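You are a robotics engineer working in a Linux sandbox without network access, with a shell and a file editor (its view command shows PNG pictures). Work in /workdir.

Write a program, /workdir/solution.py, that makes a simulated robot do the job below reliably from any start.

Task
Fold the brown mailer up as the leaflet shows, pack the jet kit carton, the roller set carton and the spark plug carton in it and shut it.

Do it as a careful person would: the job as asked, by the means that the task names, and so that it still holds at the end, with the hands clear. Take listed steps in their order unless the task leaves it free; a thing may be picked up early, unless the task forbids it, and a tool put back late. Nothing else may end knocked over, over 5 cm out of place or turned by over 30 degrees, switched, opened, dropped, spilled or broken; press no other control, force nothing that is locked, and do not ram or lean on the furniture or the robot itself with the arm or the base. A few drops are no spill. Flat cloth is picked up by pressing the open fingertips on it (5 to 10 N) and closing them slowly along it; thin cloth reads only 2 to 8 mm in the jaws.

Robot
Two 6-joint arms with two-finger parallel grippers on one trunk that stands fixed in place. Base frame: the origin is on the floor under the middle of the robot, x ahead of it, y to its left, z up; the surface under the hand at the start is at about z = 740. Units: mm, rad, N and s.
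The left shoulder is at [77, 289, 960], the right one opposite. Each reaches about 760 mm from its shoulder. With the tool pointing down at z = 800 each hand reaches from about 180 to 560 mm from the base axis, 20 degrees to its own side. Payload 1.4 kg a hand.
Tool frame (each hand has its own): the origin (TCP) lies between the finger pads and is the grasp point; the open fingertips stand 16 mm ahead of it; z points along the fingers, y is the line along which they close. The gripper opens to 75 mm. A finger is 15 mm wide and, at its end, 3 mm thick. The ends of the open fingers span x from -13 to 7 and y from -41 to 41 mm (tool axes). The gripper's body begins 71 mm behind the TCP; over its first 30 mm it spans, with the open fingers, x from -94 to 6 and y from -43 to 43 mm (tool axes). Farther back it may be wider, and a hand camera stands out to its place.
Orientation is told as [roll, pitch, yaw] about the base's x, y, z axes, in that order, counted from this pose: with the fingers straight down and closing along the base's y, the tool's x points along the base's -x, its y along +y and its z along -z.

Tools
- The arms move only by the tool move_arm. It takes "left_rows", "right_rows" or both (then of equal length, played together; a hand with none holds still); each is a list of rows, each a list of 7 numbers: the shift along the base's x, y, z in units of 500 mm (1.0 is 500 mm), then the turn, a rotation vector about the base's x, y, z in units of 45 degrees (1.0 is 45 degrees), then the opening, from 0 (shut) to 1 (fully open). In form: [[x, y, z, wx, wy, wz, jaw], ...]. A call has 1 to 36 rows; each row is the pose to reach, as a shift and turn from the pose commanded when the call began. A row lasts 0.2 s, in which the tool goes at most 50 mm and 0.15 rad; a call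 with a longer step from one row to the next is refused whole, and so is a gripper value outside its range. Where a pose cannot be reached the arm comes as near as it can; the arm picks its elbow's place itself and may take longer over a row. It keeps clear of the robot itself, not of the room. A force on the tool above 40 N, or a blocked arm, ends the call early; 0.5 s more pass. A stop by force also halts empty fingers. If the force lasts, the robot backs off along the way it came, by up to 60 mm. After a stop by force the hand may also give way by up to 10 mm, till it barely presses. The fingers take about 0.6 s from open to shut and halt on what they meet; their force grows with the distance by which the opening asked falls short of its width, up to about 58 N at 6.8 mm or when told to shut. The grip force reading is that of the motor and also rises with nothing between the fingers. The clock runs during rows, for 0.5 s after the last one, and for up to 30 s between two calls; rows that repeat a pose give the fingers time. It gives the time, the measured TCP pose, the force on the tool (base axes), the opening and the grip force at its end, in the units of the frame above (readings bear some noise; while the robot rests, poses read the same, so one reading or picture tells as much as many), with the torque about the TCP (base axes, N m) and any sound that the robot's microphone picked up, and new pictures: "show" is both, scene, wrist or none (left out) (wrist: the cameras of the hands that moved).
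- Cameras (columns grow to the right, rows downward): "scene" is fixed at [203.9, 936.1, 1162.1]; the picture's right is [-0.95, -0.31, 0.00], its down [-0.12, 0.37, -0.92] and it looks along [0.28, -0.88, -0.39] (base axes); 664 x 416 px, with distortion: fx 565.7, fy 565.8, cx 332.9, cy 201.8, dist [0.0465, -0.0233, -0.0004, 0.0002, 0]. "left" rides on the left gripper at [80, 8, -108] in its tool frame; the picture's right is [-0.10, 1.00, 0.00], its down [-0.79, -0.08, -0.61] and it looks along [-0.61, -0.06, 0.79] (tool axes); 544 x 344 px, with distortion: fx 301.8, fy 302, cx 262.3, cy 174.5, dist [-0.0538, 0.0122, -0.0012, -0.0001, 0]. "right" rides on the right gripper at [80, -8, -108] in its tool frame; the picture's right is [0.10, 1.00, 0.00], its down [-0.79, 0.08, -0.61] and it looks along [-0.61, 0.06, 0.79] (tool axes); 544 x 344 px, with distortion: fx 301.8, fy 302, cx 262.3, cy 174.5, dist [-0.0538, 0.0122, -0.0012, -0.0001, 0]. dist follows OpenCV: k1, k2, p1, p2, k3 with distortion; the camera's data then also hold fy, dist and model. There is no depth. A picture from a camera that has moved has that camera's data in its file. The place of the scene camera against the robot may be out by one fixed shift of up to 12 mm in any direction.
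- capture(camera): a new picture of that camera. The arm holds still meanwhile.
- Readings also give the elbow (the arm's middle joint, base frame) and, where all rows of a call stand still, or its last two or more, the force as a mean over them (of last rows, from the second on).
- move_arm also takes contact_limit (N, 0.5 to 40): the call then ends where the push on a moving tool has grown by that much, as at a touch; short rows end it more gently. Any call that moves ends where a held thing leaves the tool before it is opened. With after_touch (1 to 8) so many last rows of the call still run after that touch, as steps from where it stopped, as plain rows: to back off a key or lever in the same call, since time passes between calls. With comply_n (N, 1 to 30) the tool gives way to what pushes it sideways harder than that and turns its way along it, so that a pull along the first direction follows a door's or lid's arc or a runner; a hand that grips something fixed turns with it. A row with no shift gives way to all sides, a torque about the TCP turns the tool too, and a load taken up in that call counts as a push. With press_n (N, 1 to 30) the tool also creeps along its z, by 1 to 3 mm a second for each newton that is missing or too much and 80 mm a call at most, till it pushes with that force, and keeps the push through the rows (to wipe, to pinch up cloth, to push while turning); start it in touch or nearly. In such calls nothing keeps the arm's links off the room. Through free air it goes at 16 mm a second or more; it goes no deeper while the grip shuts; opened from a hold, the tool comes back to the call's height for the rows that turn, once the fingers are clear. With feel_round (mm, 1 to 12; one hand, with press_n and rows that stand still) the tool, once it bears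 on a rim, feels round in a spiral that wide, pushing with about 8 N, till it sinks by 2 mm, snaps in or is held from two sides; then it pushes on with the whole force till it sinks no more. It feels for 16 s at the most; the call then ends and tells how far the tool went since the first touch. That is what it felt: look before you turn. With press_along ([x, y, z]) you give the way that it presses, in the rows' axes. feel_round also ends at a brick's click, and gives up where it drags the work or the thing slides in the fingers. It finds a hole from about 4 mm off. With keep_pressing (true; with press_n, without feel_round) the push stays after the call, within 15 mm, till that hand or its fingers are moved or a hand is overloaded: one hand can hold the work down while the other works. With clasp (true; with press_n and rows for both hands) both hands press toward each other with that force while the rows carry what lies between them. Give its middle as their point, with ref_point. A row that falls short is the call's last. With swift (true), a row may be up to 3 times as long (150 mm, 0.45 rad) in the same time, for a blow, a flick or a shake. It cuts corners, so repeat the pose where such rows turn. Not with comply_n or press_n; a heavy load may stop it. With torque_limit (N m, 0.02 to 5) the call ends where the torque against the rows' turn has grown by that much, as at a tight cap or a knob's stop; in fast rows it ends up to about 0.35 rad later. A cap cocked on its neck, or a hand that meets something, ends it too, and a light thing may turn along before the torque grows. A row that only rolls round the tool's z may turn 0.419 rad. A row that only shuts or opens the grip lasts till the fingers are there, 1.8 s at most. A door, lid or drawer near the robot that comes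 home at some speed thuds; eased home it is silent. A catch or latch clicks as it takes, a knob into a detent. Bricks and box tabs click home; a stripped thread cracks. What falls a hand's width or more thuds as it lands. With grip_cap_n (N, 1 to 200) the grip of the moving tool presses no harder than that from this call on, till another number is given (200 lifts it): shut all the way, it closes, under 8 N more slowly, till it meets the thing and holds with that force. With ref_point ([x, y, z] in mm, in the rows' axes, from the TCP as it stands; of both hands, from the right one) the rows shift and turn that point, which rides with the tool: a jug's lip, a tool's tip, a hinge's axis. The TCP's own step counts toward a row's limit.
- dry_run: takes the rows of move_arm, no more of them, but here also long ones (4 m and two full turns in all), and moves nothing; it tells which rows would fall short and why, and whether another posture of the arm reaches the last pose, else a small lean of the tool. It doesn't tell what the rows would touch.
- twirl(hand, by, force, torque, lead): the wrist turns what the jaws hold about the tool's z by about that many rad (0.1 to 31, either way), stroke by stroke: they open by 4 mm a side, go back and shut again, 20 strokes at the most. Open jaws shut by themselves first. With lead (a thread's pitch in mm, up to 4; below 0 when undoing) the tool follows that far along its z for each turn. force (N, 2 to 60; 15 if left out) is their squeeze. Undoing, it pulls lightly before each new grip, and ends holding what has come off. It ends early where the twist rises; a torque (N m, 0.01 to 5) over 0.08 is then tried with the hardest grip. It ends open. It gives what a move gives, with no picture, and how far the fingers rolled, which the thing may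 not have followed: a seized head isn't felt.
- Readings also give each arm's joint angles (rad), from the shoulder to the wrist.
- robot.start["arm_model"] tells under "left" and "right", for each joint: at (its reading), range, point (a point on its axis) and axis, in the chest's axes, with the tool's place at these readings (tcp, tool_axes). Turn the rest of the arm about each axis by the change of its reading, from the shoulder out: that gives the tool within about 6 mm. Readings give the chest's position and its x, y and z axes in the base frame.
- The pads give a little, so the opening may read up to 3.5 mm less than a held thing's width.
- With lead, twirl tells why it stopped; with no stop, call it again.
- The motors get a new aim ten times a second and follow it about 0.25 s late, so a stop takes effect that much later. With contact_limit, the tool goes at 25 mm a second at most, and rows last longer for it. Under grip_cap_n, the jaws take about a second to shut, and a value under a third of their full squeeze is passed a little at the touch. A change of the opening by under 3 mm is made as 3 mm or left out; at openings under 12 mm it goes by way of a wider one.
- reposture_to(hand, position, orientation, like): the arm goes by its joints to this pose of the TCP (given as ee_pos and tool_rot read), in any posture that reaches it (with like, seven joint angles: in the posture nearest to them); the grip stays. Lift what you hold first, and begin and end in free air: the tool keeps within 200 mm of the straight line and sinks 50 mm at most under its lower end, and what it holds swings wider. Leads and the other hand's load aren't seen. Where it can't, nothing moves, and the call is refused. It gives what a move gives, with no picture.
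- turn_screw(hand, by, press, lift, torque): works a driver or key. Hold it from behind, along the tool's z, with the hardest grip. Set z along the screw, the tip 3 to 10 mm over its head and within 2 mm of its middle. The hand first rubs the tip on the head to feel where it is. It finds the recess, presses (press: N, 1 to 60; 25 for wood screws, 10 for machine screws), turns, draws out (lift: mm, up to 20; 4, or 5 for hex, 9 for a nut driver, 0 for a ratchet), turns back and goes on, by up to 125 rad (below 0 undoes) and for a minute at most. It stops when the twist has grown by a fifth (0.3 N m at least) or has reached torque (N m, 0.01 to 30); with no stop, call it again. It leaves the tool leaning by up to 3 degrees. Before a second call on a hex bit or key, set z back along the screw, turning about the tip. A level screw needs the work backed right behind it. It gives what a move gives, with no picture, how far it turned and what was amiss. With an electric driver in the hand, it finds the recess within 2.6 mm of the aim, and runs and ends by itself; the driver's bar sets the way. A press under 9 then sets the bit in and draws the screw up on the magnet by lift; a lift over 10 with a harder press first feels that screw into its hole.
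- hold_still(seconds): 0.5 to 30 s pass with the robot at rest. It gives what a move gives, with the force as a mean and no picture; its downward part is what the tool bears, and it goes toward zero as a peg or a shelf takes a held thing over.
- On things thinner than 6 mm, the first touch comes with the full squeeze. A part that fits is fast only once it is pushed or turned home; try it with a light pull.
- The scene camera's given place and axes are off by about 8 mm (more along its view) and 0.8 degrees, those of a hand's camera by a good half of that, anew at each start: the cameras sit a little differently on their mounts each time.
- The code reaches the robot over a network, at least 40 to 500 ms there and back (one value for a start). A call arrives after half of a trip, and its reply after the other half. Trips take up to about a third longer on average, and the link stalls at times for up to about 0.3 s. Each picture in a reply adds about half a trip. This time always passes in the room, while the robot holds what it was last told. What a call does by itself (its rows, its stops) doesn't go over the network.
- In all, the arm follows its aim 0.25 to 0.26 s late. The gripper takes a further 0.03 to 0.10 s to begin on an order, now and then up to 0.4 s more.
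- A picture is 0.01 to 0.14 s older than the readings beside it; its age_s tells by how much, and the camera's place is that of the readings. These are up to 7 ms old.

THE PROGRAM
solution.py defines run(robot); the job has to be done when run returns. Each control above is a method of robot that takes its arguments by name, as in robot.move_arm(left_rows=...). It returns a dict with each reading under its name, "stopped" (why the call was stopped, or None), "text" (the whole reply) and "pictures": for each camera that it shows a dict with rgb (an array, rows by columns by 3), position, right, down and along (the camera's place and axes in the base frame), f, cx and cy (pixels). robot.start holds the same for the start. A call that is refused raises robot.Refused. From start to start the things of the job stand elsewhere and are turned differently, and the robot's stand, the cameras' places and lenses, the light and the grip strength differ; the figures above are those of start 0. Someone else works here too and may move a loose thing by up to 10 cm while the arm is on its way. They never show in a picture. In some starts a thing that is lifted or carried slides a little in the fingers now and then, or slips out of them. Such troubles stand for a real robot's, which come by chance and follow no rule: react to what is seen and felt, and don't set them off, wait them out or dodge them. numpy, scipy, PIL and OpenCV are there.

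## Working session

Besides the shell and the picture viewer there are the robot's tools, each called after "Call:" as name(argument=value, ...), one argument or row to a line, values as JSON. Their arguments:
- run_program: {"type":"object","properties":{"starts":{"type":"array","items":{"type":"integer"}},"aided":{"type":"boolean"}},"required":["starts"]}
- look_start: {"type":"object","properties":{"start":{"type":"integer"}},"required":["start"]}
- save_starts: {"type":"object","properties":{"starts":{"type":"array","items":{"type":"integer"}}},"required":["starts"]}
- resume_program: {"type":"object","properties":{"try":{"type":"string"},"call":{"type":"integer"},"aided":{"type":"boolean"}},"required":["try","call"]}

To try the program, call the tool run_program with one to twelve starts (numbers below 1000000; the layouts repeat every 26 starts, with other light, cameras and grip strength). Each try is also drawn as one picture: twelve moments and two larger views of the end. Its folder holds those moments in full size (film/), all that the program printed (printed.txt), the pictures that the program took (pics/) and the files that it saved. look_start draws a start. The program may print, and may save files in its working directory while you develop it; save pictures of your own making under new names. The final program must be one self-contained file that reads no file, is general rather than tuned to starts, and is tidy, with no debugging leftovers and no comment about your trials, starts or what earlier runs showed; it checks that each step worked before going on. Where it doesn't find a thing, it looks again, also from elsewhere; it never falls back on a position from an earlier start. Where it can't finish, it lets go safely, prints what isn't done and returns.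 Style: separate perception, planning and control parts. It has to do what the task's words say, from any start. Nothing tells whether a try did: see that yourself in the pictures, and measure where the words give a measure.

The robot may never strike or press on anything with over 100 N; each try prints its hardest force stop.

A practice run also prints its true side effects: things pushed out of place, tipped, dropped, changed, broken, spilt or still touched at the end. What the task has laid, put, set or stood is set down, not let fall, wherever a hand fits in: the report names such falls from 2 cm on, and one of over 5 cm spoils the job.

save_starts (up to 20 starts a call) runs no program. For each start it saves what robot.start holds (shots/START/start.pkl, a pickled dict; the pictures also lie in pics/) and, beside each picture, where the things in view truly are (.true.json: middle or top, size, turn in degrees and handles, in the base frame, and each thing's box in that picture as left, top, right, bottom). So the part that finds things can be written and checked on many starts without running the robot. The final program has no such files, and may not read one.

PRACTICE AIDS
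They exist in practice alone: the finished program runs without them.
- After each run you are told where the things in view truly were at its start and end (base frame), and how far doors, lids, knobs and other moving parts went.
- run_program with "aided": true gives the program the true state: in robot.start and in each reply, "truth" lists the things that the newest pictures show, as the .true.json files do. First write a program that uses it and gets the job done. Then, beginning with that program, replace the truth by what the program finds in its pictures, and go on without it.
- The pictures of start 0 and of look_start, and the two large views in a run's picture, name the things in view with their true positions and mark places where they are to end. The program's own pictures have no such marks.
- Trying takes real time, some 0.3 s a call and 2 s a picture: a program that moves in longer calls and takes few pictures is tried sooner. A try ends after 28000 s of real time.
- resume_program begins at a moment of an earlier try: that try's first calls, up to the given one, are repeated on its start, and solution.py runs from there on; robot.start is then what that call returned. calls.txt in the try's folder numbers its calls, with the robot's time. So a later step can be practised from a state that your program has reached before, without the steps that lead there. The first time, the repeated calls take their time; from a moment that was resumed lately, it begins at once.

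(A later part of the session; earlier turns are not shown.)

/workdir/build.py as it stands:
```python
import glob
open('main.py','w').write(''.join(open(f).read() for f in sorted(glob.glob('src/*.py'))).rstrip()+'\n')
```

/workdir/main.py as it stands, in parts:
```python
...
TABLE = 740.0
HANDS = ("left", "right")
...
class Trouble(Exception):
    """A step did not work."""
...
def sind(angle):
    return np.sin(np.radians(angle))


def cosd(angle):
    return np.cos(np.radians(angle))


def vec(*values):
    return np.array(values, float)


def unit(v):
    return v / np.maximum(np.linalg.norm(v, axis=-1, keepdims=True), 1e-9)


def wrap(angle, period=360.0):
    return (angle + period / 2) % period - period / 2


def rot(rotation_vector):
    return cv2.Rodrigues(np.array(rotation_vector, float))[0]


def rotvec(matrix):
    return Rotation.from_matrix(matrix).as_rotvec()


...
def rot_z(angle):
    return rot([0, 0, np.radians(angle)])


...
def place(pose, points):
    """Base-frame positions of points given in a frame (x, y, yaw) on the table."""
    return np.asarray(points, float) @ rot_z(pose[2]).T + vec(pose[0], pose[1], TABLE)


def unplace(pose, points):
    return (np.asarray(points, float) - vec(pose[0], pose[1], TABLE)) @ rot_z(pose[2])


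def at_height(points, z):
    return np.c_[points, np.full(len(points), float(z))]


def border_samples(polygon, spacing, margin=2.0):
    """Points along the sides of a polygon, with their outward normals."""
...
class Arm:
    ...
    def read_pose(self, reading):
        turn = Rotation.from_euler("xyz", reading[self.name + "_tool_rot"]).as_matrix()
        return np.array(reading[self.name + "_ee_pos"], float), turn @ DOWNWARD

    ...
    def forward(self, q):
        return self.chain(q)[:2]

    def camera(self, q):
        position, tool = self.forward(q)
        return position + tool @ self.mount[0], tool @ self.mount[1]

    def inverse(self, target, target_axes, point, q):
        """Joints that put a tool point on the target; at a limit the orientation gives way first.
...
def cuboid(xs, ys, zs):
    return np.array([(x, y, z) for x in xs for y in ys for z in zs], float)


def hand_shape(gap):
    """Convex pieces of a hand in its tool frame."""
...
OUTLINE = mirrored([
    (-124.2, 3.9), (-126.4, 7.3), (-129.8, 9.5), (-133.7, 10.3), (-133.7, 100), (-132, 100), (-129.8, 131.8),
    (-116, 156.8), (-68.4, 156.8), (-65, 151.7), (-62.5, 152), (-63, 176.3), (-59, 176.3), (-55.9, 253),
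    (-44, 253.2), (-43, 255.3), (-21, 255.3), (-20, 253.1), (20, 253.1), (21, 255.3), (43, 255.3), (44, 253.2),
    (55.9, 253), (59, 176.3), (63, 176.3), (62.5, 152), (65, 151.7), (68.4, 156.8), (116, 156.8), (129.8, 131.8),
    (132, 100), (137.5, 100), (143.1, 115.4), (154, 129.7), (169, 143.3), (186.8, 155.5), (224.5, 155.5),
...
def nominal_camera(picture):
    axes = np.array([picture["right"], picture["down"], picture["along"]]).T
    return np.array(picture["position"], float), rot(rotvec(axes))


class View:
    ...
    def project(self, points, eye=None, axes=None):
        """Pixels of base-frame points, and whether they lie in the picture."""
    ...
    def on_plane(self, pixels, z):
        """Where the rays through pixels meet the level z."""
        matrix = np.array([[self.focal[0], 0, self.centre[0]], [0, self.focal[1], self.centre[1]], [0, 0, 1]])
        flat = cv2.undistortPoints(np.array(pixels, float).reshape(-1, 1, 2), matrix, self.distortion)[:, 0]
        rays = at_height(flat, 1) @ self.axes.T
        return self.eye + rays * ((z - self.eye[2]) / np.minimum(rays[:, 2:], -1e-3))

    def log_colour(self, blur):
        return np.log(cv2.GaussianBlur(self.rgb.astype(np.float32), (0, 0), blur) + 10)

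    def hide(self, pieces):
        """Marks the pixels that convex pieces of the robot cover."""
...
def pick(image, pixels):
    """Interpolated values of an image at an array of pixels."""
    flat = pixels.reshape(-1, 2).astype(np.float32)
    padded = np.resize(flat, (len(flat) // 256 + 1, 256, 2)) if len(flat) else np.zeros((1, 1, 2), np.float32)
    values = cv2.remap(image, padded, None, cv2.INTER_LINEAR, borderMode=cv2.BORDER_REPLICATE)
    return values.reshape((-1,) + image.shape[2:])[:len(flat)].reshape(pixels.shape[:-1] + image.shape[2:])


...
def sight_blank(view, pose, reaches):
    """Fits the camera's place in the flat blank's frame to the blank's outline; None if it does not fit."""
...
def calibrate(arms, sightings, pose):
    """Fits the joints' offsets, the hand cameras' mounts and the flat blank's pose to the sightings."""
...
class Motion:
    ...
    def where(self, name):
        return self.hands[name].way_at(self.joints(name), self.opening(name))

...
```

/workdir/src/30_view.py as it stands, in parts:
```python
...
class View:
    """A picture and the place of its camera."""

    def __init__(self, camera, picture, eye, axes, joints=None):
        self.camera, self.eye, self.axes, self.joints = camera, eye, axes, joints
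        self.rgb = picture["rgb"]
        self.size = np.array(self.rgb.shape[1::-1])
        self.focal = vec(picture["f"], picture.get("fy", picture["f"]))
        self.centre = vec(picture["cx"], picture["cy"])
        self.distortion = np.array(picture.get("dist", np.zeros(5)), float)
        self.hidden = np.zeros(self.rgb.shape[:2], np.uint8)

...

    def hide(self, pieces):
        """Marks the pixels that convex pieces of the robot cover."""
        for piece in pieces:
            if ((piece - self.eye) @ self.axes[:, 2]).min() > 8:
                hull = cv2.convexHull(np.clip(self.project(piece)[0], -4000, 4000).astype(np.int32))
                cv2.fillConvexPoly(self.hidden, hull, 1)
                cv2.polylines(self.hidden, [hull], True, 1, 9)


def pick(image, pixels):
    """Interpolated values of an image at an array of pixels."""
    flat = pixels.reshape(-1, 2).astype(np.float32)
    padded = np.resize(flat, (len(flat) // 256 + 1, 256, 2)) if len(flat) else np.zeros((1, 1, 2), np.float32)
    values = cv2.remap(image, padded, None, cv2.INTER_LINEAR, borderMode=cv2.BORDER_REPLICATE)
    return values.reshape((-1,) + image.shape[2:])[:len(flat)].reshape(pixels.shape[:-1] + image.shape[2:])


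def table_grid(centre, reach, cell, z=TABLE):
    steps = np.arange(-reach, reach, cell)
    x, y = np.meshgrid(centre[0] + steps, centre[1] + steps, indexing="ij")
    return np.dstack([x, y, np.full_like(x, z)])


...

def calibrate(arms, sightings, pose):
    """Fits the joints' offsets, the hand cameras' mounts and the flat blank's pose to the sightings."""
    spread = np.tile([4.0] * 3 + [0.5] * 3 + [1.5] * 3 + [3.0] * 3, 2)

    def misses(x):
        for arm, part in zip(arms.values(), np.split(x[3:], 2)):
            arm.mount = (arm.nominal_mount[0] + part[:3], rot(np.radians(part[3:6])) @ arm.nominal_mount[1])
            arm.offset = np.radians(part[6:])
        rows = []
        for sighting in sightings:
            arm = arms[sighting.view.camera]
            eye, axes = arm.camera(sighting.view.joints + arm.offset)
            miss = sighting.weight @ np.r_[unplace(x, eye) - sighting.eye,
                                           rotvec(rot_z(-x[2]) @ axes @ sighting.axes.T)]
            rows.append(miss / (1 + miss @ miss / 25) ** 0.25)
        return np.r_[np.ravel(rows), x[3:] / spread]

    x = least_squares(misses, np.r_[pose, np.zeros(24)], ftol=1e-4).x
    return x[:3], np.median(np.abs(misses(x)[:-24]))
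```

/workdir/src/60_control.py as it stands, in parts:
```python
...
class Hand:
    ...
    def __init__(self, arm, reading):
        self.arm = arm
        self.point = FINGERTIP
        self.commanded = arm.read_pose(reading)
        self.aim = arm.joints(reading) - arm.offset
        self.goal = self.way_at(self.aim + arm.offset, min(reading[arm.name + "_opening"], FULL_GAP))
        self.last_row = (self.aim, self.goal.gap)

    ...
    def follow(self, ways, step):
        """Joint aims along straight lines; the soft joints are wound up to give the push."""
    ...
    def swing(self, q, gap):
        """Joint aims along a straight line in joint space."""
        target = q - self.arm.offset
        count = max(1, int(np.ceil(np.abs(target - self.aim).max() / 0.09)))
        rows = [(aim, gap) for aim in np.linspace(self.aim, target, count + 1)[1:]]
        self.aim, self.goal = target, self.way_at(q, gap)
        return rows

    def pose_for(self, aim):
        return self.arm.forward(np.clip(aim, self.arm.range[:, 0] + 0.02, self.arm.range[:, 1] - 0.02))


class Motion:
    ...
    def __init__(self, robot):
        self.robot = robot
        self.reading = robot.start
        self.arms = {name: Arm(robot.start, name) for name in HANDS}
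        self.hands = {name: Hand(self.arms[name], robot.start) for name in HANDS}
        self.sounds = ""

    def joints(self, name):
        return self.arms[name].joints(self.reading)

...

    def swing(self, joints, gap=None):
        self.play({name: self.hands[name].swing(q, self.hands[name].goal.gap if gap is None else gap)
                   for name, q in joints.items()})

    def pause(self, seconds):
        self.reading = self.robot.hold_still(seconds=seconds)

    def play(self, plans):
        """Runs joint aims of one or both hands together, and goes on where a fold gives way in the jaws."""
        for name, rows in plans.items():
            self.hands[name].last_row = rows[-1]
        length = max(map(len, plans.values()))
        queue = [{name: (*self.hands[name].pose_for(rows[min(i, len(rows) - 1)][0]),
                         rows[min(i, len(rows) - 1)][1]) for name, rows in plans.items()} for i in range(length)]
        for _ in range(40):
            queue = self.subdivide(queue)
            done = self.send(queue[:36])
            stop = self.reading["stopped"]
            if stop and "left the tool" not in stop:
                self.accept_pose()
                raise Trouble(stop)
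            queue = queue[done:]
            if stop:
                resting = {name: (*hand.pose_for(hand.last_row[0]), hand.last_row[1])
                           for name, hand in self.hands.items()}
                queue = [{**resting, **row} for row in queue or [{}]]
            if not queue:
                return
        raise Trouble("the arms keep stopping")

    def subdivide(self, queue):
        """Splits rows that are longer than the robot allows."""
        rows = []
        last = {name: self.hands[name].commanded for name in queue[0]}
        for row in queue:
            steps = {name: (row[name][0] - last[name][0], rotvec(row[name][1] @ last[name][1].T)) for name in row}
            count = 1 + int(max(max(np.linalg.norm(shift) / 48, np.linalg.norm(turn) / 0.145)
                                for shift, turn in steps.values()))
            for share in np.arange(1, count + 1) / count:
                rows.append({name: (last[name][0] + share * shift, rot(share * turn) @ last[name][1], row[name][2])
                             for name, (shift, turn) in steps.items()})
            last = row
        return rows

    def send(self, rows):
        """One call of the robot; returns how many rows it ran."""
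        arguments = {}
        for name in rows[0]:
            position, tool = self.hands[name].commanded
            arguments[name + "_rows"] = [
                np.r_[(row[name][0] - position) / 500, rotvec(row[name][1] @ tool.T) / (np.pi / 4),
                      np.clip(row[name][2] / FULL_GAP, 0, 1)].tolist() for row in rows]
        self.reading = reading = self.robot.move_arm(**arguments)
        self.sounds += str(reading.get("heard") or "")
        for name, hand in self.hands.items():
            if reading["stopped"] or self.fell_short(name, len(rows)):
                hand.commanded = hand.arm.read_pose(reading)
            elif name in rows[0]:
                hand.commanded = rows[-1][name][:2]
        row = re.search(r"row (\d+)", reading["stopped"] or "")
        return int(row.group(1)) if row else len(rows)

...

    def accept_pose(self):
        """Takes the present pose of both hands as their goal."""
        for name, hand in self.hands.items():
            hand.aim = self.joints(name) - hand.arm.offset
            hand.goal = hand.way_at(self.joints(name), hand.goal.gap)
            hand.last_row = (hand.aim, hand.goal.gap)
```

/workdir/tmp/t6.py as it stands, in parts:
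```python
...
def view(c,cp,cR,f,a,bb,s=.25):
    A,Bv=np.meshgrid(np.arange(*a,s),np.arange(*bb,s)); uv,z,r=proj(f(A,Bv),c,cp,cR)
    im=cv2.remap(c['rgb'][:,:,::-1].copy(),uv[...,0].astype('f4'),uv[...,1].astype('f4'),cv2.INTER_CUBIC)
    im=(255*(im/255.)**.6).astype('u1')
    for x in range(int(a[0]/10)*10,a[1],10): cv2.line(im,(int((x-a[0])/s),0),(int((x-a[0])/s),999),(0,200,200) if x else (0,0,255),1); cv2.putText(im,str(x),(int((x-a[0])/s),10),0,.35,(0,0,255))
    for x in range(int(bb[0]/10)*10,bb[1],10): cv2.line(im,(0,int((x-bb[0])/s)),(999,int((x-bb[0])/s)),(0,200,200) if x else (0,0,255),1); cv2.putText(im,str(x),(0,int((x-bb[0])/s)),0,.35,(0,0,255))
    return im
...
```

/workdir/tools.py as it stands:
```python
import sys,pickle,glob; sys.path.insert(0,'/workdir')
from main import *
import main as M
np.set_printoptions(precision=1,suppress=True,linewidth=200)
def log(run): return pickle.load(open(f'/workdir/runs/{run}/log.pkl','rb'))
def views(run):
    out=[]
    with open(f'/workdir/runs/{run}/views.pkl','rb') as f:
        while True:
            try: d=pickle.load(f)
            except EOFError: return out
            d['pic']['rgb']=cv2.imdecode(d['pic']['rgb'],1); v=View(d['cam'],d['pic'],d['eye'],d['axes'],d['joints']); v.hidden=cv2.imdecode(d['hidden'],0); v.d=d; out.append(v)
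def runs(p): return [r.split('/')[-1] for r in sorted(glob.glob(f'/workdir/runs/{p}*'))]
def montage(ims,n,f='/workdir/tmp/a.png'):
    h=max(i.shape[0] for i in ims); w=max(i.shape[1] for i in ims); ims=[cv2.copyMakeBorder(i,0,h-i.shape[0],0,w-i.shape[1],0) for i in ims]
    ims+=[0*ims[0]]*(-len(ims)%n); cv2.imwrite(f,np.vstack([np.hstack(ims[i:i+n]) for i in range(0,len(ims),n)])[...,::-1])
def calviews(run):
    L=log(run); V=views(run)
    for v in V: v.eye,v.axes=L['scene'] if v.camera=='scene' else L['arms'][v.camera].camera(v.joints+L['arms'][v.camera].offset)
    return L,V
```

```bash
cd /workdir && cat > tmp/c3.py <<'E'
import sys,copy; sys.path.insert(0,'/workdir')
from tools import *
for run in runs('055'):
    if '31' in run: continue
    L,V=calviews(run); arms=L['arms']; t=V[0].d['truth']['brown mailer']; tp=vec(*t['centre'][:2],t['yaw']+90)
    S=[s for s in (sight_blank(v,L['pose'],(6,3,2)) for v in V if v.camera!='scene') if s]
    for s in S:
        v=s.view; m=[m for m in L['moves'] if m['call']<v.d['call']][-1]['plans'][v.camera]; v.vel=(m[-1]-m[max(-2,-len(m))])[:6]/.09
    out=[]; P0={h:(a.points.copy(),a.axes.copy()) for h,a in arms.items()}; e=1e-4
    for name,s1,s2,s3,s4 in(('base',e,e,e,.5),('pts',3,e,e,.5),('axes',e,1,e,.5),('vel',e,e,.5,.5),('mount',e,e,e,3)):
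        sp=np.tile([4.]*3+[s4]*3+[1.5]*3+[3.]*3+[s1+s2]*18+[s3],2)
        def f(x,raw=False):
            rows=[]
            for h,y in zip(HANDS,np.split(x[3:],2)):
                arms[h].points=P0[h][0]+y[12:30].reshape(6,3)*(s1>e); arms[h].axes=unit(P0[h][1]+np.radians(y[12:30].reshape(6,3))*(s2>e))
            for s in S:
                v=s.view; a=arms[v.camera]; y=x[3:34] if v.camera=='left' else x[34:]
                p,R=a.forward(v.joints+np.radians(y[6:12]+y[30]*v.vel)); eye=p+R@(a.nominal_mount[0]+y[:3]); ax=R@rot(np.radians(y[3:6]))@a.nominal_mount[1]
                d=np.r_[unplace(x,eye)-s.eye,rotvec(rot_z(-x[2])@ax@s.axes.T)]
                m=s.weight@d; rows.append(m@m if raw else m/(1+m@m/25)**.25)
            return np.array(rows) if raw else np.r_[np.ravel(rows),x[3:]/sp]
        r=least_squares(f,np.r_[L['pose'],np.zeros(62)],ftol=1e-3,x_scale=np.r_[1,1,1,sp]); x=r.x
        out.append(f"{name} {r.cost:.0f}")
        if name=='base': b=f"{x[3:15]} {x[34:46]} {np.sort(f(x,1))[::-1][[0,1,2,3,8,15]].round()}"
        if name=='vel': out.append(f'{x[33]:.2f} {x[-1]:.2f}')
    print(run[-2:],*out,'\n  ',b)
E
python3 tmp/c3.py
```

```text
26 base 170 pts 112 axes 113 vel 168 -0.11 -0.04 mount 167 
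   [-5.  -8.7 -1.6  0.1 -0.4  0.3 -0.4  0.4 -0.6 -2.6  2.  -1.2] [-2.3  0.9  3.6  0.2 -0.7 -0.1  1.4  0.1  0.6 -7.1  0.9 -1.7] [60. 43. 41. 32. 20.  8.]
28 base 91 pts 54 axes 57 vel 87 -0.14 -0.04 mount 90 
   [ 1.   0.1  3.8 -0.2  0.3  0.1  1.  -0.4  0.1 -3.3 -0.  -2.8] [ 3.1 -3.9  2.1  0.3 -0.1  0.1 -0.2  0.5 -0.6  0.5  3.4  0.2] [36. 23. 18. 13.  7.  5.]
35 base 90 pts 57 axes 51 vel 85 -0.04 -0.14 mount 88 
   [ 2.1 -2.  -1.3 -0.2 -0.6  0.1  1.4 -0.6  0.7 -0.5  1.7 -1.8] [ 3.9  3.5 -2.2  0.3 -0.3 -0.2 -0.7  0.5  0.   1.1 -0.5 -2.8] [13. 12. 11. 10.  7.  6.]
36 base 62 pts 41 axes 49 vel 60 -0.04 -0.12 mount 61 
   [ 0.2  3.7 -0.7 -0.5 -0.1 -0.1 -0.7  1.2 -1.1  3.1  1.4 -1.9] [ 1.8  1.7 -1.8  0.5 -0.4 -0.1  1.1 -0.4  0.7 -2.1 -0.4 -0.4] [22. 18. 12.  9.  5.  3.]
40 base 93 pts 56 axes 45 vel 89 -0.03 -0.12 mount 92 
   [-6.7  1.1  1.3 -0.2 -0.  -0.   0.7 -0.2  0.3 -0.7  0.3 -0.5] [ 1.9  0.3 -1.4 -0.4  0.1 -0.  -1.   0.4  0.1  1.2 -0.5 -1.2] [24. 13. 12. 12.  8.  6.]
49 base 84 pts 45 axes 64 vel 78 -0.12 -0.12 mount 83 
   [-3.1 -3.1  2.3 -0.1  0.2  0.1  2.1 -0.5  0.6 -1.1  3.1  0. ] [ 6.8  2.7 -4.6  0.   0.2 -0.1  0.5  0.4 -0.1  1.2  2.7 -0.1] [14. 13. 12. 10.  8.  5.]
```

```bash
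cd /workdir && cat > tmp/c4.py <<'E'
import sys,copy; sys.path.insert(0,'/workdir')
from tools import *
for run in runs('055'):
    if '31' in run: continue
    L,V=calviews(run); arms=L['arms']
    S=[s for s in (sight_blank(v,L['pose'],(6,3,2)) for v in V if v.camera!='scene') if s]
    def chi(x):
        out=[]
        for s in S:
            a=arms[s.view.camera]; eye,ax=a.camera(s.view.joints+a.offset); d=np.r_[unplace(x,eye)-s.eye,rotvec(rot_z(-x[2])@ax@s.axes.T)]; m=s.weight@d; out.append(np.r_[m@m,d[:3],np.degrees(d[3:]),s.count,s.eye[2]])
        return np.array(out)
    x,m0=calibrate(arms,S,L['pose']); c0=chi(x); D=[]
    for s in S:
        v=s.view; a=arms[v.camera]; a.MARGIN=(-1,-1); eye,ax=nominal_camera(v.d['pic']); R=ax@a.nominal_mount[1].T; p=eye-R@a.nominal_mount[0]
        p0,R0=a.forward(v.joints); D.append(np.r_[p-p0,np.degrees(rotvec(R@R0.T))*10]); v.joints=a.inverse(p,R,np.zeros(3),v.joints)[0]
    x,m1=calibrate(arms,S,L['pose']); print(run[-2:],round(m0,2),round(m1,2),np.std(D,0),np.abs(c0).mean(0))
    if '26' in run: print(np.c_[np.arange(len(c0)),c0][c0[:,0].argsort()[-6:]])
E
python3 tmp/c4.py
```

```text
26 0.74 0.77 [0.4 0.4 0.4 0.8 0.9 0.8] [ 14.5   1.7   1.9   1.3   0.3   0.2   0.2 209.3 266.8]
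[[ 21.   30.4   3.8  -0.7  -1.5  -0.3   0.3   0.1 200.  236.4]
 [  0.   30.6   0.    5.7  -1.5   0.3   0.5  -0.1 145.  369.9]
 [ 14.   31.9  -0.2   5.8  -1.7   0.3   0.4  -0.1 152.  373.1]
 [ 25.   41.4  -4.5  -2.3   2.    0.2  -0.2   0.1 198.  158.9]
 [ 29.   43.3  -2.1  -4.5   5.2  -0.   -0.3  -0.7 125.  327.3]
 [ 30.   60.6 -10.1  -3.1   4.8   0.3  -0.7   0.4 112.  325.7]]
28 0.7 0.61 [0.4 0.6 0.7 0.9 1.7 0.8] [  7.5   1.1   1.6   1.2   0.2   0.1   0.2 213.1 276.9]
35 0.68 0.64 [0.3 0.4 0.3 0.7 0.6 0.5] [  6.1   1.3   1.6   1.    0.2   0.2   0.2 200.5 284.4]
36 0.41 0.41 [0.4 0.4 0.3 0.6 0.7 0.7] [  4.5   0.9   1.2   0.8   0.1   0.1   0.1 207.6 262.8]
40 0.67 0.68 [0.4 0.6 0.3 0.9 0.8 0.9] [  6.8   1.1   1.3   1.    0.2   0.2   0.1 183.5 271.6]
49 0.51 0.51 [0.3 0.3 0.4 1.1 1.1 0.8] [  5.5   1.5   1.7   0.8   0.3   0.2   0.1 172.3 286.8]
```

```bash
cd /workdir && cat > tmp/c5.py <<'E'
import sys,copy; sys.path.insert(0,'/workdir')
from tools import *
ims=[]
for run,i in(('055_start26',25),('055_start26',8),('055_start35',6),('055_start40',20)):
    L,V=calviews(run); S=[s for s in (sight_blank(v,L['pose'],(6,3,2)) for v in V if v.camera!='scene') if s]; s=S[i]; v=s.view
    im=cv2.resize(v.rgb,None,fx=1.5,fy=1.5,interpolation=cv2.INTER_CUBIC)
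    px,ok=v.project(at_height(border_samples(OUTLINE,8)[0],3),s.eye,s.axes)
    for p in px[ok]: im[int(p[1]*1.5+.75),int(p[0]*1.5+.75)]=(255,0,0)
    c=cv2.findContours(v.hidden,cv2.RETR_LIST,cv2.CHAIN_APPROX_SIMPLE)[0]; cv2.drawContours(im,[(k*1.5).astype('i4') for k in c],-1,(0,255,0))
    ims.append(im)
montage(ims,2)
E
python3 tmp/c5.py
```

```text
(no output)
```

View /workdir/tmp/a.png

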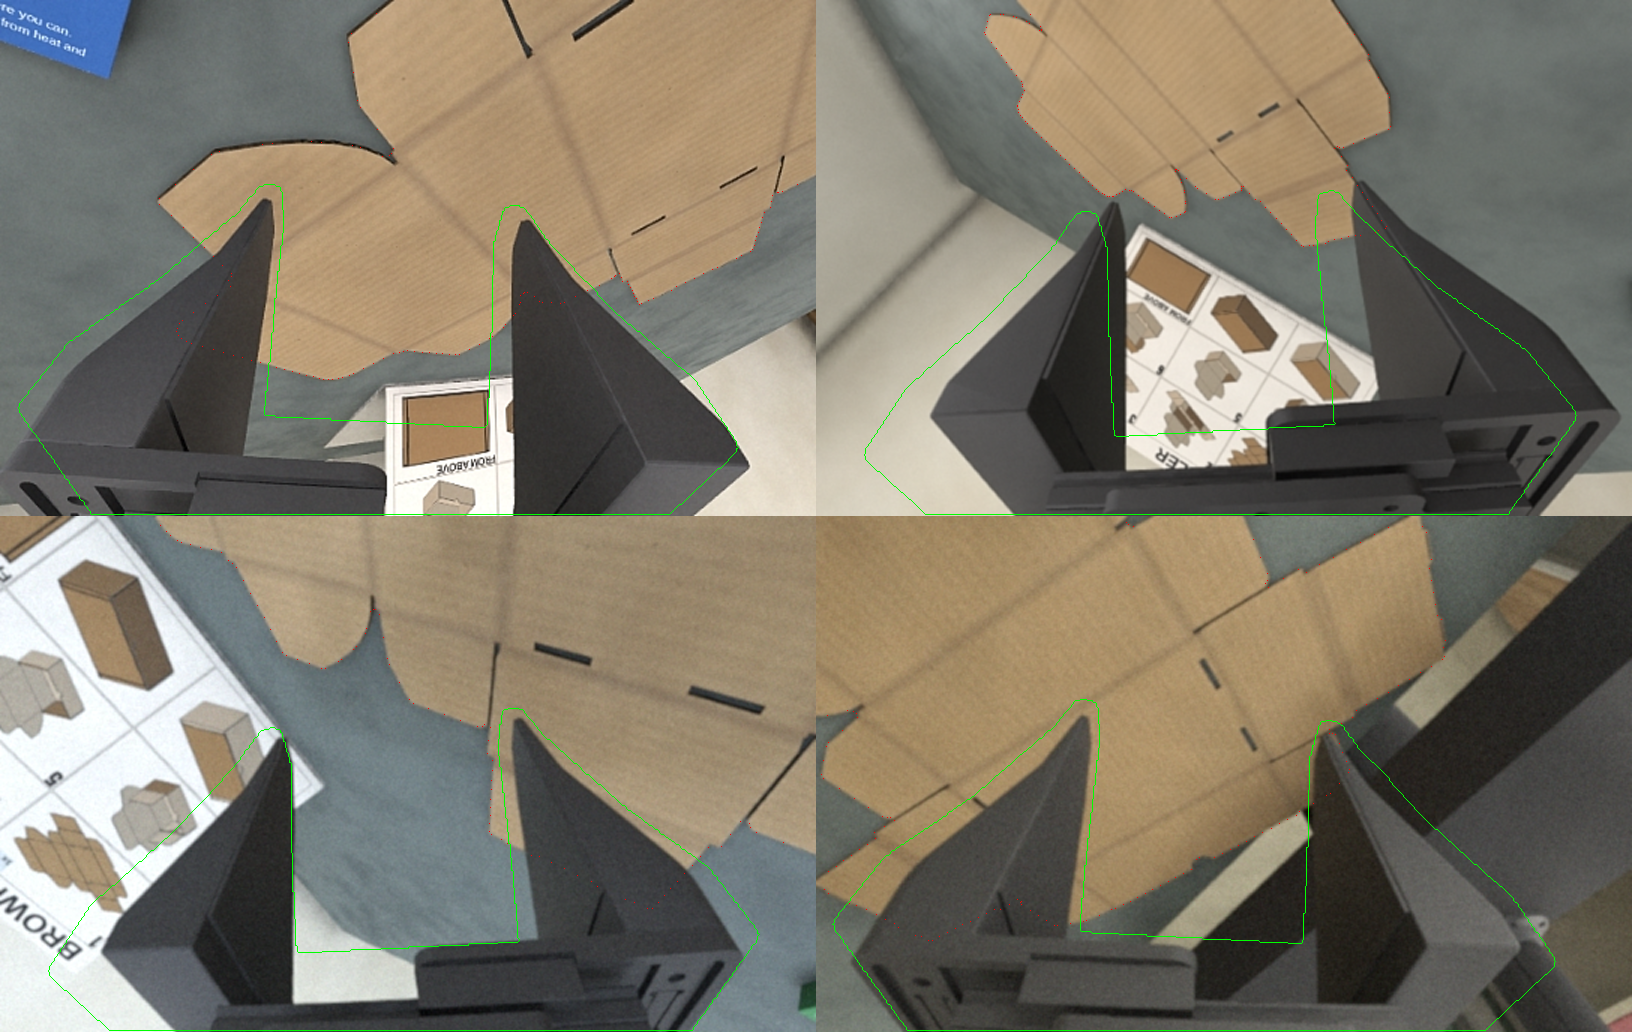

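```bash
cd /workdir && cat > tmp/c6.py <<'E'
import sys,copy; sys.path.insert(0,'/workdir')
from tools import *
ims=[]
for run in runs('055'):
    if '31' in run: continue
    L,V=calviews(run); arms=L['arms']
    for it in range(2):
        for v in V:
            if v.camera=='scene': continue
            a=arms[v.camera]; v.eye,v.axes=a.camera(v.joints+a.offset); p,R=a.forward(v.joints+a.offset); v.hidden[:]=0; v.hide([x@R.T+p for x in hand_shape(75)])
        S=[s for s in (sight_blank(v,L['pose'],(6,3,2)) for v in V[:-6] if v.camera!='scene') if s]; L['pose'],m=calibrate(arms,S,L['pose'])
    print(run[-2:],round(m,2),L['pose'],end=' ')
    for h in HANDS:
        W=[v for v in V if v.camera==h]; a=arms[h]; w=np.sort([v.rgb[...,0].astype('f4')-v.rgb[...,2] for v in W],0)[-4:].mean(0); v=W[0]
        for s in(1,-1):
            g=np.stack(np.meshgrid(np.arange(-12,12,.1),np.arange(-12,12,.1),indexing='ij'),-1); P=np.dstack([6+g[...,0],s*38.5+g[...,1],np.full(g.shape[:2],16.)])
            im=pick(w,v.project(P,*a.mount)[0]); m=im<np.percentile(im,80)/2; i=np.nonzero(m.sum(1)>8)[0].max()
            print(vec(6+g[i,0,0],s*38.5+g[i-20][m[i-20],1].mean()),end=' '); ims.append(cv2.cvtColor(np.clip(im*3,0,255).astype('u1')[::2,::2],8))
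    print()
montage(ims,12)
E
python3 tmp/c6.py
```

```text
26 0.81 [456.1 -11.5 -23.6] [ 4.6 39.5] [  5.  -39.7] [ 2.4 42.9] [  1.7 -40. ] 
28 0.74 [317.2 155.2  19. ] [ 5.3 39.5] [  4.7 -40.2] [ 5.5 39.8] [  5.4 -37.4] 
35 0.68 [325.1 140.9 -31.5] [ 4.5 39.7] [  4.9 -39.1] [ 5.  41.1] [  4.7 -38.8] 
36 0.38 [ 474.1 -231.1  -82.7] [ 5.2 39. ] [  5.3 -40.2] [ 3.8 40.7] [  4.  -39.6] 
40 0.73 [301.3  58.1 -26.2] [ 5.4 38.9] [  5.2 -40.8] [ 5.2 40.4] [  4.5 -39.7] 
49 0.54 [266.6 149.8  41.6] [ 5.  40.1] [  5.1 -39.3] [ 4.2 40.4] [  3.9 -39.2] 
```

```bash
cd /workdir
python3 - <<'E'
s=open('src/60_control.py').read()
a=s.index("    def play(self, plans):"); b=s.index("    def subdivide(")
s=s[:a]+'''    def play(self, plans):
        """Runs joint aims of one or both hands together.

        A call also ends where a fold gives way in the jaws or a row falls a little short.  The robot then
        forgets what it was told, so both hands are told again and the remaining rows follow."""
        queue = [{} for _ in range(max(map(len, plans.values())))]
        for name, rows in plans.items():
            hand = self.hands[name]
            hand.last_row = rows[-1]
            for i, entry in enumerate(queue):
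                entry[name] = hand.command(rows[min(i, len(rows) - 1)])
        shortfalls = 0
        for _ in range(60):
            queue = self.subdivide(queue)
            done, short = self.send(queue[:36])
            queue = queue[done:]
            stop = self.reading["stopped"]
            shortfalls += short > 0
            if stop and "left the tool" not in stop or short > 40 or shortfalls > 12:
                self.accept_pose()
                raise Trouble(stop or "a pose is out of reach")
            if stop:
                resting = {name: hand.command(hand.last_row) for name, hand in self.hands.items()}
                queue = [{**resting, **row} for row in queue or [{}]]
            if not queue:
                return
        raise Trouble("the arms keep stopping")

'''+s[b:]
s=s.replace('''    def pose_for(self, aim):
        return self.arm.forward(np.clip(aim, self.arm.range[:, 0] + 0.02, self.arm.range[:, 1] - 0.02))
''','''    def command(self, row):
        low, high = self.arm.range.T
        return (*self.arm.forward(np.clip(row[0], low + 0.02, high - 0.02)), row[1])
''')
a=s.index("        for name, hand in self.hands.items():\n            if reading[\"stopped\"] or"); b=s.index("    def accept_pose(")
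s=s[:a]+'''        shortfalls = {name: (int(row), float(miss)) for name, row, miss in re.findall(
            r"(left|right) hand out of reach.*?\\(row (\\d+).*?short by ([\\d.]+)", reading["text"])}
        ends = [row for row, _ in shortfalls.values()] + re.findall(r"row (\\d+)", reading["stopped"] or "")[:1]
        done = min([len(rows), *map(int, ends)])
        for name, hand in self.hands.items():
            if reading["stopped"] or name in shortfalls:
                hand.commanded = hand.arm.read_pose(reading)
            elif name in rows[0]:
                hand.commanded = rows[done - 1][name][:2]
        return done, max([0.0] + [miss + 0.1 for _, miss in shortfalls.values()])

'''+s[b:]
s=s.replace('"""One call of the robot; returns how many rows it ran."""','"""One call of the robot; returns how many rows it ran and how far the last fell short."""')
s=s.replace('''    def swing(self, joints, gap=None):
        self.play({name: self.hands[name].swing(q, self.hands[name].goal.gap if gap is None else gap)
                   for name, q in joints.items()})
''','''    def swing(self, joints, gap=None):
        """Moves through free air, and corrects the commanded pose if the hand shows it to be wrong."""
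        for _ in range(2):
            self.play({name: self.hands[name].swing(q, self.hands[name].goal.gap if gap is None else gap)
                       for name, q in joints.items()})
            if not [name for name in joints if self.hands[name].resynchronise(self.reading)]:
                return
''')
s=s.replace('''    def command(self, row):''','''    def resynchronise(self, reading):
        position, tool = self.arm.read_pose(reading)
        astray = (np.linalg.norm(position - self.commanded[0]) > 7
                  or np.linalg.norm(rotvec(tool @ self.commanded[1].T)) > 0.035)
        if astray:
            self.commanded = position, tool
        return astray

    def command(self, row):''')
open('src/60_control.py','w').write(s)

s=open('src/30_view.py').read()
a=s.index("def calibrate(")
s=s[:a]+'''FINGER_APEXES = np.array([(5.0, 39.7, 16.0), (5.0, -39.7, 16.0)])


def sight_fingertips(arm, views):
    """Pairs of an open finger's apex (tool frame) and the ray to it (camera axes), seen against the card."""
    warmth = np.sort([view.rgb[..., 0].astype(np.int16) - view.rgb[..., 2] for view in views], 0)
    warmth = warmth[-3:].mean(0).astype(np.float32)
    found = []
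    for apex in FINGER_APEXES:
        patch = table_grid(apex, 12, 0.1, apex[2])
        image = pick(warmth, views[0].project(patch, *arm.mount)[0])
        finger = image < np.percentile(image, 80) / 2
        rows = np.nonzero(finger.sum(1) > 8)[0]
        if len(rows) and 50 < rows[-1] < 190 and len(rows) > rows[-1] - 5 and finger[rows[-20]].sum() < 70:
            seen = vec(patch[rows[-1], 0, 0], patch[rows[-20], finger[rows[-20]], 1].mean(), apex[2])
            found.append((apex, unit(seen - arm.mount[0]) @ arm.mount[1]))
    return found


def calibrate(arms, rounds, poses, fingertips):
    """Fits the joints' offsets, the hand cameras' mounts and the blank's pose in each round of sightings."""
    spread = np.tile([4.0] * 3 + [0.5] * 3 + [1.2] * 3 + [3.0] * 3, 2)

    def misses(x):
        rows = [x[:24] / spread]
        for arm, part in zip(arms.values(), np.split(x[:24], 2)):
            arm.mount = (arm.nominal_mount[0] + part[:3], rot(np.radians(part[3:6])) @ arm.nominal_mount[1])
            arm.offset = np.radians(part[6:])
            rows += [np.cross(arm.mount[1] @ ray, apex - arm.mount[0]) / 0.5
                     for apex, ray in fingertips.get(arm.name, [])]
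        for sightings, pose in zip(rounds, x[24:].reshape(-1, 3)):
            for sighting in sightings:
                arm = arms[sighting.view.camera]
                eye, axes = arm.camera(arm.joints(sighting.view.reading))
                miss = sighting.weight @ np.r_[unplace(pose, eye) - sighting.eye,
                                               rotvec(rot_z(-pose[2]) @ axes @ sighting.axes.T)]
                rows.append(miss / (1 + miss @ miss / 12) ** 0.25)
        return np.concatenate(rows)

    x = least_squares(misses, np.r_[np.zeros(24), np.ravel(poses)], ftol=1e-4).x
    return list(x[24:].reshape(-1, 3)), np.median(np.abs(misses(x)))


'''
s=s.replace('''    def __init__(self, camera, picture, eye, axes, joints=None):
        self.camera, self.eye, self.axes, self.joints = camera, eye, axes, joints
        self.rgb = picture["rgb"]''','''    def __init__(self, camera, reading):
        picture = reading["pictures"][camera]
        self.camera, self.reading, self.rgb = camera, reading, picture["rgb"]
        self.eye, self.axes = nominal_camera(picture)''')
a=s.index("    def hide(self, pieces):"); b=s.index("def pick(")
s=s[:a]+'''    def register(self, arms, scene_camera):
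        """Takes the camera's calibrated place, and marks the pixels that the hands cover."""
        arm = arms.get(self.camera)
        self.eye, self.axes = arm.camera(arm.joints(self.reading)) if arm else scene_camera
        self.hidden[:] = 0
        for arm in arms.values():
            position, tool = arm.forward(arm.joints(self.reading))
            for piece in hand_shape(self.reading[arm.name + "_opening"]):
                piece = piece @ tool.T + position
                if (unit(piece - self.eye) @ self.axes[:, 2]).min() > 0.15:
                    hull = cv2.convexHull(self.project(piece)[0].astype(np.int32))
                    cv2.fillConvexPoly(self.hidden, hull, 1)
                    cv2.polylines(self.hidden, [hull], True, 1, 11)
        return self


'''+s[b:]
open('src/30_view.py','w').write(s)
s=open('tools.py').read()
a=s.index("def views(run)"); b=s.index("def runs(")
s=s[:a]+'''def views(run):
    out=[]
    with open(f'/workdir/runs/{run}/views.pkl','rb') as f:
        while True:
            try: d=pickle.load(f)
            except EOFError: return out
            d['pic']['rgb']=cv2.imdecode(d['pic']['rgb'],1)
            if 'r' not in d: d['r']={**{h+'_joint angles':np.insert(d['joints'] if h==d['cam'] else d['q'][h],2,0) for h in HANDS},'left_opening':75,'right_opening':75}
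            v=View(d['cam'],dict(d['r'],pictures={d['cam']:d['pic']})); v.d=d; out.append(v)
'''+s[b:s.index("def calviews")]+'''def calviews(run):
    L=log(run); return L,[v.register(L['arms'],L['scene']) for v in views(run)]
'''
open('tools.py','w').write(s)
E
python3 build.py; cat > tmp/c7.py <<'E'
import sys; sys.path.insert(0,'/workdir')
from tools import *
ims=[]
for run in runs('055'):
    if '31' in run: continue
    L,V=calviews(run); arms=L['arms']
    tips={h:sight_fingertips(arms[h],[v for v in V if v.camera==h]) for h in HANDS}
    S=[s for s in (sight_blank(v,L['pose'],(6,3,2)) for v in V[:-6] if v.camera!='scene') if s]; P,m=calibrate(arms,[S],[L['pose']],tips); print(run,len(S),[len(t) for t in tips.values()],P,round(m,2))
    for v in V: v.register(arms,L['scene'])
    G=table_grid((450,0),660,3.)[::-1,::-1][60:-60]; st=[]
    for v in V:
        if v.camera=='scene': continue
        px,ok=v.project(G); ok&=(pick(v.hidden,px)==0)&(unit(v.eye-G)[...,2]>.4); im=pick(v.rgb,px).astype('f4'); im[~ok]=np.nan; st.append(im)
    import warnings; warnings.simplefilter('ignore'); ims.append(np.nan_to_num(np.nanmedian(st,0)).astype('u1'))
montage(ims,3)
E
python3 tmp/c7.py
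```

```text
055_start26 29 [2, 2] [array([456.8, -10.2, -23.5])] 0.68
055_start28 26 [2, 2] [array([317. , 154.6,  18.9])] 0.58
055_start35 29 [2, 2] [array([325.1, 141.2, -31.4])] 0.6
055_start36 26 [2, 2] [array([ 474.3, -230.6,  -82.7])] 0.38
055_start40 28 [2, 2] [array([301.4,  58.2, -26.2])] 0.53
055_start49 29 [2, 2] [array([266.7, 150. ,  41.6])] 0.47
```

View /workdir/tmp/a.png

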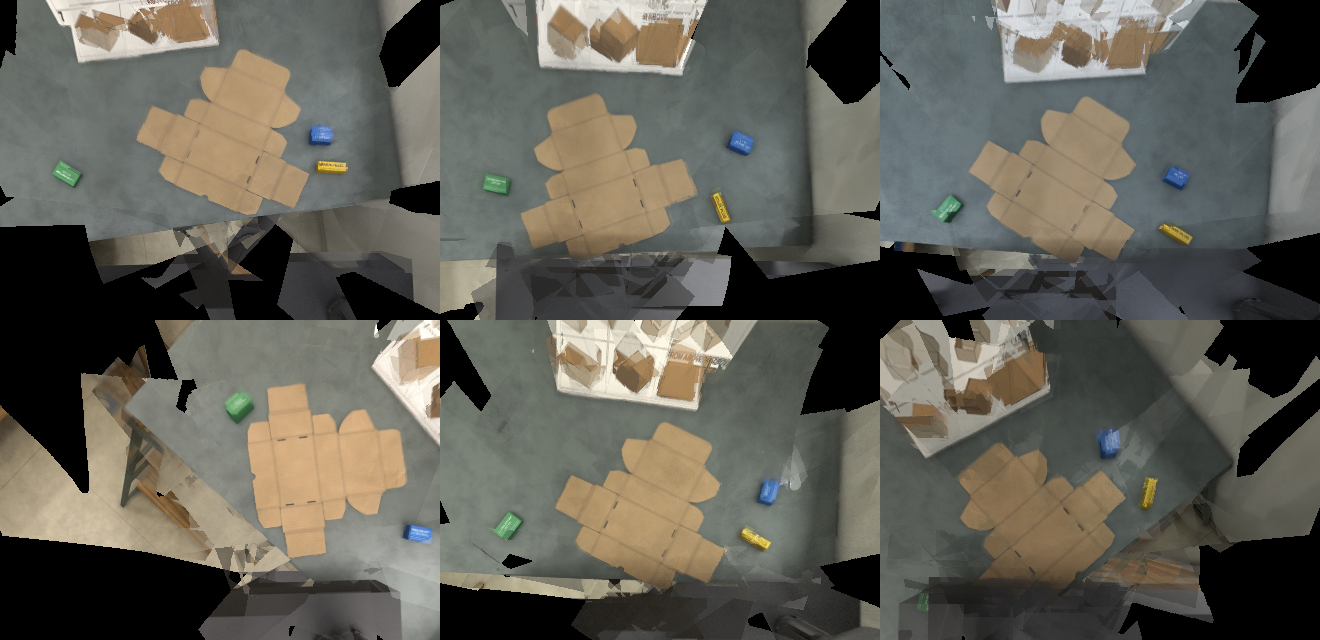

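```bash
cd /workdir && cat >> src/25_things.py <<'E'
CartonKind = namedtuple("CartonKind", "size hue saturation slot")
CARTONS = {"jet kit": CartonKind((70, 46, 17), 140, 0.17, 1),
           "roller set": CartonKind((62, 44, 19), -125, 0.22, -1),
           "spark plug": CartonKind((84, 24, 21), 80, 0.55, 0)}


class Carton(namedtuple("Carton", "name pose size floor")):
    """A carton whose first side runs along the pose's yaw, on a floor that high above the table."""

    def corners(self):
        length, width, height = self.size
        return place(self.pose, cuboid((-length / 2, length / 2), (-width / 2, width / 2),
                                       (self.floor, self.floor + height)))


E
cat > src/35_table.py <<'E'
def table_colour(views, pose):
    """The log colour of the table round the flat blank."""
    flat, normals = border_samples(cv2.convexHull(OUTLINE.astype(np.float32))[:, 0], 8.0)
    ring = place(pose, at_height(flat + 20 * normals, 0))
    samples = []
    for view in views:
        pixels, seen = view.project(ring)
        samples += list(pick(view.log_colour(1.5), pixels)[seen & (pick(view.hidden, pixels) == 0)])
    return np.median(samples, 0) if samples else vec(4.6, 4.7, 4.7)


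def relative_colour(view, table, blur):
    """Hue (degrees), saturation and log brightness, all counted from the table's colour."""
    colour = view.log_colour(blur) - table.astype(np.float32)
    red, yellow = colour[..., 0] - colour[..., 1], colour[..., 1] - colour[..., 2]
    return np.degrees(np.arctan2(yellow, red)), np.hypot(red, yellow), colour[..., 1]


class TableMap:
    """Which parts of the table are seen to be free, what stands on it, and where its front edge runs."""

    CELL, REACH, CENTRE = 5.0, 750.0, vec(350, 0)

    def __init__(self, views, colours, footprints):
        self.grid = table_grid(self.CENTRE, self.REACH, self.CELL)
        votes, counts = np.zeros((2,) + self.grid.shape[:2])
        for view in views:
            hue, saturation, brightness = relative_colour(view, colours[view.camera], 2.0)
            bare = (saturation < np.where(np.abs(hue) < 80, 0.085, 0.15)) & (np.abs(brightness + 0.05) < 0.5)
            pixels, seen = view.project(self.grid)
            seen &= (pick(view.hidden, pixels) == 0) & (unit(view.eye - self.grid)[..., 2] > 0.35)
            votes += seen * pick(bare.astype(np.float32), pixels)
            counts += seen * np.where(pick(brightness, pixels) < -0.55, 0.2, 1)
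        free = ((votes > 0.4 * counts) | (self.distances(footprints) < 20)).astype(np.uint8)
        for operation in (cv2.MORPH_CLOSE, cv2.MORPH_OPEN):
            free = cv2.morphologyEx(free, operation, cv2.getStructuringElement(cv2.MORPH_ELLIPSE, (9, 9)))
        border = max(cv2.findContours(free, cv2.RETR_EXTERNAL, cv2.CHAIN_APPROX_NONE)[0], key=cv2.contourArea)
        free = cv2.fillPoly(np.zeros_like(free), [border], 1)
        self.inward, self.edge = self.front_edge(self.grid[border[:, 0, 1], border[:, 0, 0], :2])
        blocked = ((free == 0) & (counts >= 1) & (self.depth(self.grid) > 80)).astype(np.uint8)
        blocked = cv2.morphologyEx(blocked, cv2.MORPH_OPEN, np.ones((5, 5)))
        self.room = cv2.distanceTransform(1 - blocked, cv2.DIST_L2, 5) * self.CELL
        self.support = cv2.distanceTransform(free, cv2.DIST_L2, 5) * self.CELL

    @staticmethod
    def front_edge(border):
        """The line facing the robot along which most of the free area's border runs."""
        best = (-1, None, None)
        for angle in range(-60, 61):
            inward = vec(cosd(angle), sind(angle))
            depths = np.sort(border @ inward)
            near = np.searchsorted(depths, depths + 15) - np.arange(len(depths))
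            k = np.argmax(near - 0.5 * np.arange(len(depths)))
            if near[k] - 0.5 * k > best[0]:
                best = (near[k] - 0.5 * k, inward, depths[k] + 7)
        return best[1:]

    def depth(self, points):
        """How far points lie behind the front edge."""
        return points[..., :2] @ self.inward - self.edge

    def cells(self, points):
        return (np.asarray(points)[..., 1::-1] - self.CENTRE[::-1] + self.REACH) / self.CELL

    def read(self, layer, points):
        return pick(layer, self.cells(points))

    def distances(self, polygons):
        """A layer with the distance to the nearest of the polygons."""
        outside = np.ones(self.grid.shape[:2], np.uint8)
        for polygon in polygons:
            cv2.fillPoly(outside, [np.round(self.cells(polygon)).astype(np.int32)], 0)
        return cv2.distanceTransform(outside, cv2.DIST_L2, 5) * self.CELL


Blob = namedtuple("Blob", "view centre extents whole")
COMPASS = np.array([(cosd(angle), sind(angle)) for angle in range(0, 360, 10)])


def carton_blobs(view, table, name):
    """Patches of a carton's colour: their extents all round, and which of those nothing cuts off."""
    kind = CARTONS[name]
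    hue, saturation, brightness = relative_colour(view, table, 1.0)
    strength = saturation * (np.abs(wrap(hue - kind.hue)) < (16 if kind.saturation > 0.5 else 35))
    strength *= (brightness > -1.3) & (view.hidden == 0)
    mask = cv2.morphologyEx((strength > kind.saturation).astype(np.uint8), cv2.MORPH_OPEN, np.ones((2, 2)))
    count, labels = cv2.connectedComponents(cv2.dilate(mask, np.ones((9, 9))))
    cut = cv2.dilate(np.pad(view.hidden[1:-1, 1:-1], 1, constant_values=1), np.ones((7, 7)))
    blobs = []
    for label in np.nonzero(np.bincount(labels[mask > 0], minlength=count) > 40)[0]:
        patch = strength * (labels == label)
        vivid = np.percentile(patch[patch > kind.saturation], 70)
        pixels = np.argwhere(patch > max(kind.saturation, 0.45 * vivid))[:, ::-1]
        hull = cv2.convexHull(pixels.astype(np.int32))[:, 0]
        shadow = view.on_plane(hull, TABLE + 12)[:, :2].astype(np.float32)
        if vivid > 1.6 * kind.saturation and 400 < cv2.contourArea(shadow) < 12000:
            reach = hull @ COMPASS.T
            farthest = hull[reach.argmax(0)]
            blobs.append(Blob(view, (shadow.min(0) + shadow.max(0)) / 2, reach.max(0),
                              cut[farthest[:, 1], farthest[:, 0]] == 0))
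    return blobs


def find_carton(views, colours, name, floor=0.0):
    """Fits a carton's box to the patches of its colour; None if it is not seen well enough."""
    blobs = [blob for view in views for blob in carton_blobs(view, colours[view.camera], name)]
    groups = [[b for b in blobs if np.linalg.norm(b.centre - blob.centre) < 45] for blob in blobs]
    group = max(groups, key=lambda members: sum(b.whole.sum() for b in members), default=[])
    group = sorted(group, key=lambda b: np.linalg.norm(b.view.eye[:2] - b.centre) - 15 * b.whole.sum())[:4]
    if sum(blob.whole.sum() for blob in group) < 18:
        return None

    def misses(pose, size):
        corners = Carton(name, pose, size, floor).corners()
        rows = []
        for blob in group:
            excess = (blob.view.project(corners)[0] @ COMPASS.T).max(0) - blob.extents
            scale = np.linalg.norm(blob.view.eye - corners.mean(0)) / blob.view.focal[0]
            rows.append(scale * np.where(blob.whole, excess, np.minimum(excess, 0)))
        return np.concatenate(rows)

    a, b, c = CARTONS[name].size
    fits = []
    for size, doubt in (((a, b, c), 1.0), ((a, c, b), 1.5), ((b, c, a), 2.0)):
        yaw = min(range(0, 180, 15), key=lambda turn: np.std(misses(np.r_[group[0].centre, turn], size)))
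        fit = least_squares(misses, np.r_[group[0].centre, yaw], args=(size,), loss="soft_l1", ftol=1e-3)
        fits.append((np.abs(fit.fun).mean() * doubt, Carton(name, fit.x, size, floor)))
    miss, carton = min(fits, key=lambda fit: fit[0])
    find_carton.miss = miss
    return carton if miss < 4 else None


E
python3 build.py; cat > tmp/c8.py <<'E'
import sys; sys.path.insert(0,'/workdir')
from tools import *
import time
ims=[]
for run in runs('055'):
    if '31' in run: continue
    L,V=calviews(run); P=L['pose']; W=[v for v in V if v.camera!='scene']; T=V[-1].d['truth']; t=T['brown mailer']; tp=vec(*t['centre'][:2],t['yaw']+90); t0=time.time()
    col={c:table_colour([v for v in V if v.camera==c],P) for c in(*HANDS,'scene')}; fp=[place(P,at_height(OUTLINE,0))]; print(run[-2:],end=' ')
    for n in CARTONS:
        c=find_carton(W,col,n); t=T[n+' carton']
        if c is None: print(n,'none',end=' '); continue
        v=min(W,key=lambda v:np.linalg.norm(v.project(c.corners().mean(0))[0]-[270,90])); h,s,b=relative_colour(v,col[v.camera],3); px=v.project(c.corners().mean(0))[0]
        print((unplace(P,[*c.pose[:2],0])-unplace(tp,t['centre']))[:2],round(wrap(c.pose[2]-P[2]-t['yaw']+tp[2],180)),c.size==CARTONS[n].size,round(find_carton.miss,1),int(pick(h,px)),'%.2f'%pick(s,px),end=' | '); fp.append(c.corners()[[0,2,6,4]])
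    m=TableMap(W,col,fp); print(round(time.time()-t0,1))
    im=np.dstack([(m.room==0)*255,(m.support>0)*130+(m.distances(fp)==0)*100,(np.abs(m.depth(m.grid))<4)*255]).astype('u1'); ims.append(im[::-1,::-1][30:-50].copy())
montage(ims,3)
E
python3 tmp/c8.py
```

```text
26 [1.7 7.5] 1 True 2.0 137 0.33 | [ 1.7 -2.8] 0 True 2.2 -126 0.36 | [ 1.  -2.2] 2 True 2.7 79 1.07 | 1.0
28 [2.6 0.5] 0 True 1.8 135 0.34 | roller set none [-4.7 -7.7] 1 True 3.6 73 0.63 | 1.0
35 [-1.5  2.2] 1 True 0.8 136 0.27 | [ 0.1 -1.1] 0 True 2.1 -119 0.38 | [-0.2  0. ] 2 True 2.7 73 0.78 | 1.0
36 [0.2 2.9] 2 True 3.6 141 0.36 | [2.3 0.2] 5 True 2.2 -116 0.30 | spark plug none 1.0
40 [-5.   1.8] 0 True 1.6 143 0.34 | [4.1 1.8] 0 True 2.4 -119 0.39 | spark plug none 1.0
49 jet kit none [-1.9 -0.5] 0 True 2.4 -118 0.39 | [-1.1 -0.2] -1 True 1.9 78 1.07 | 1.0
```

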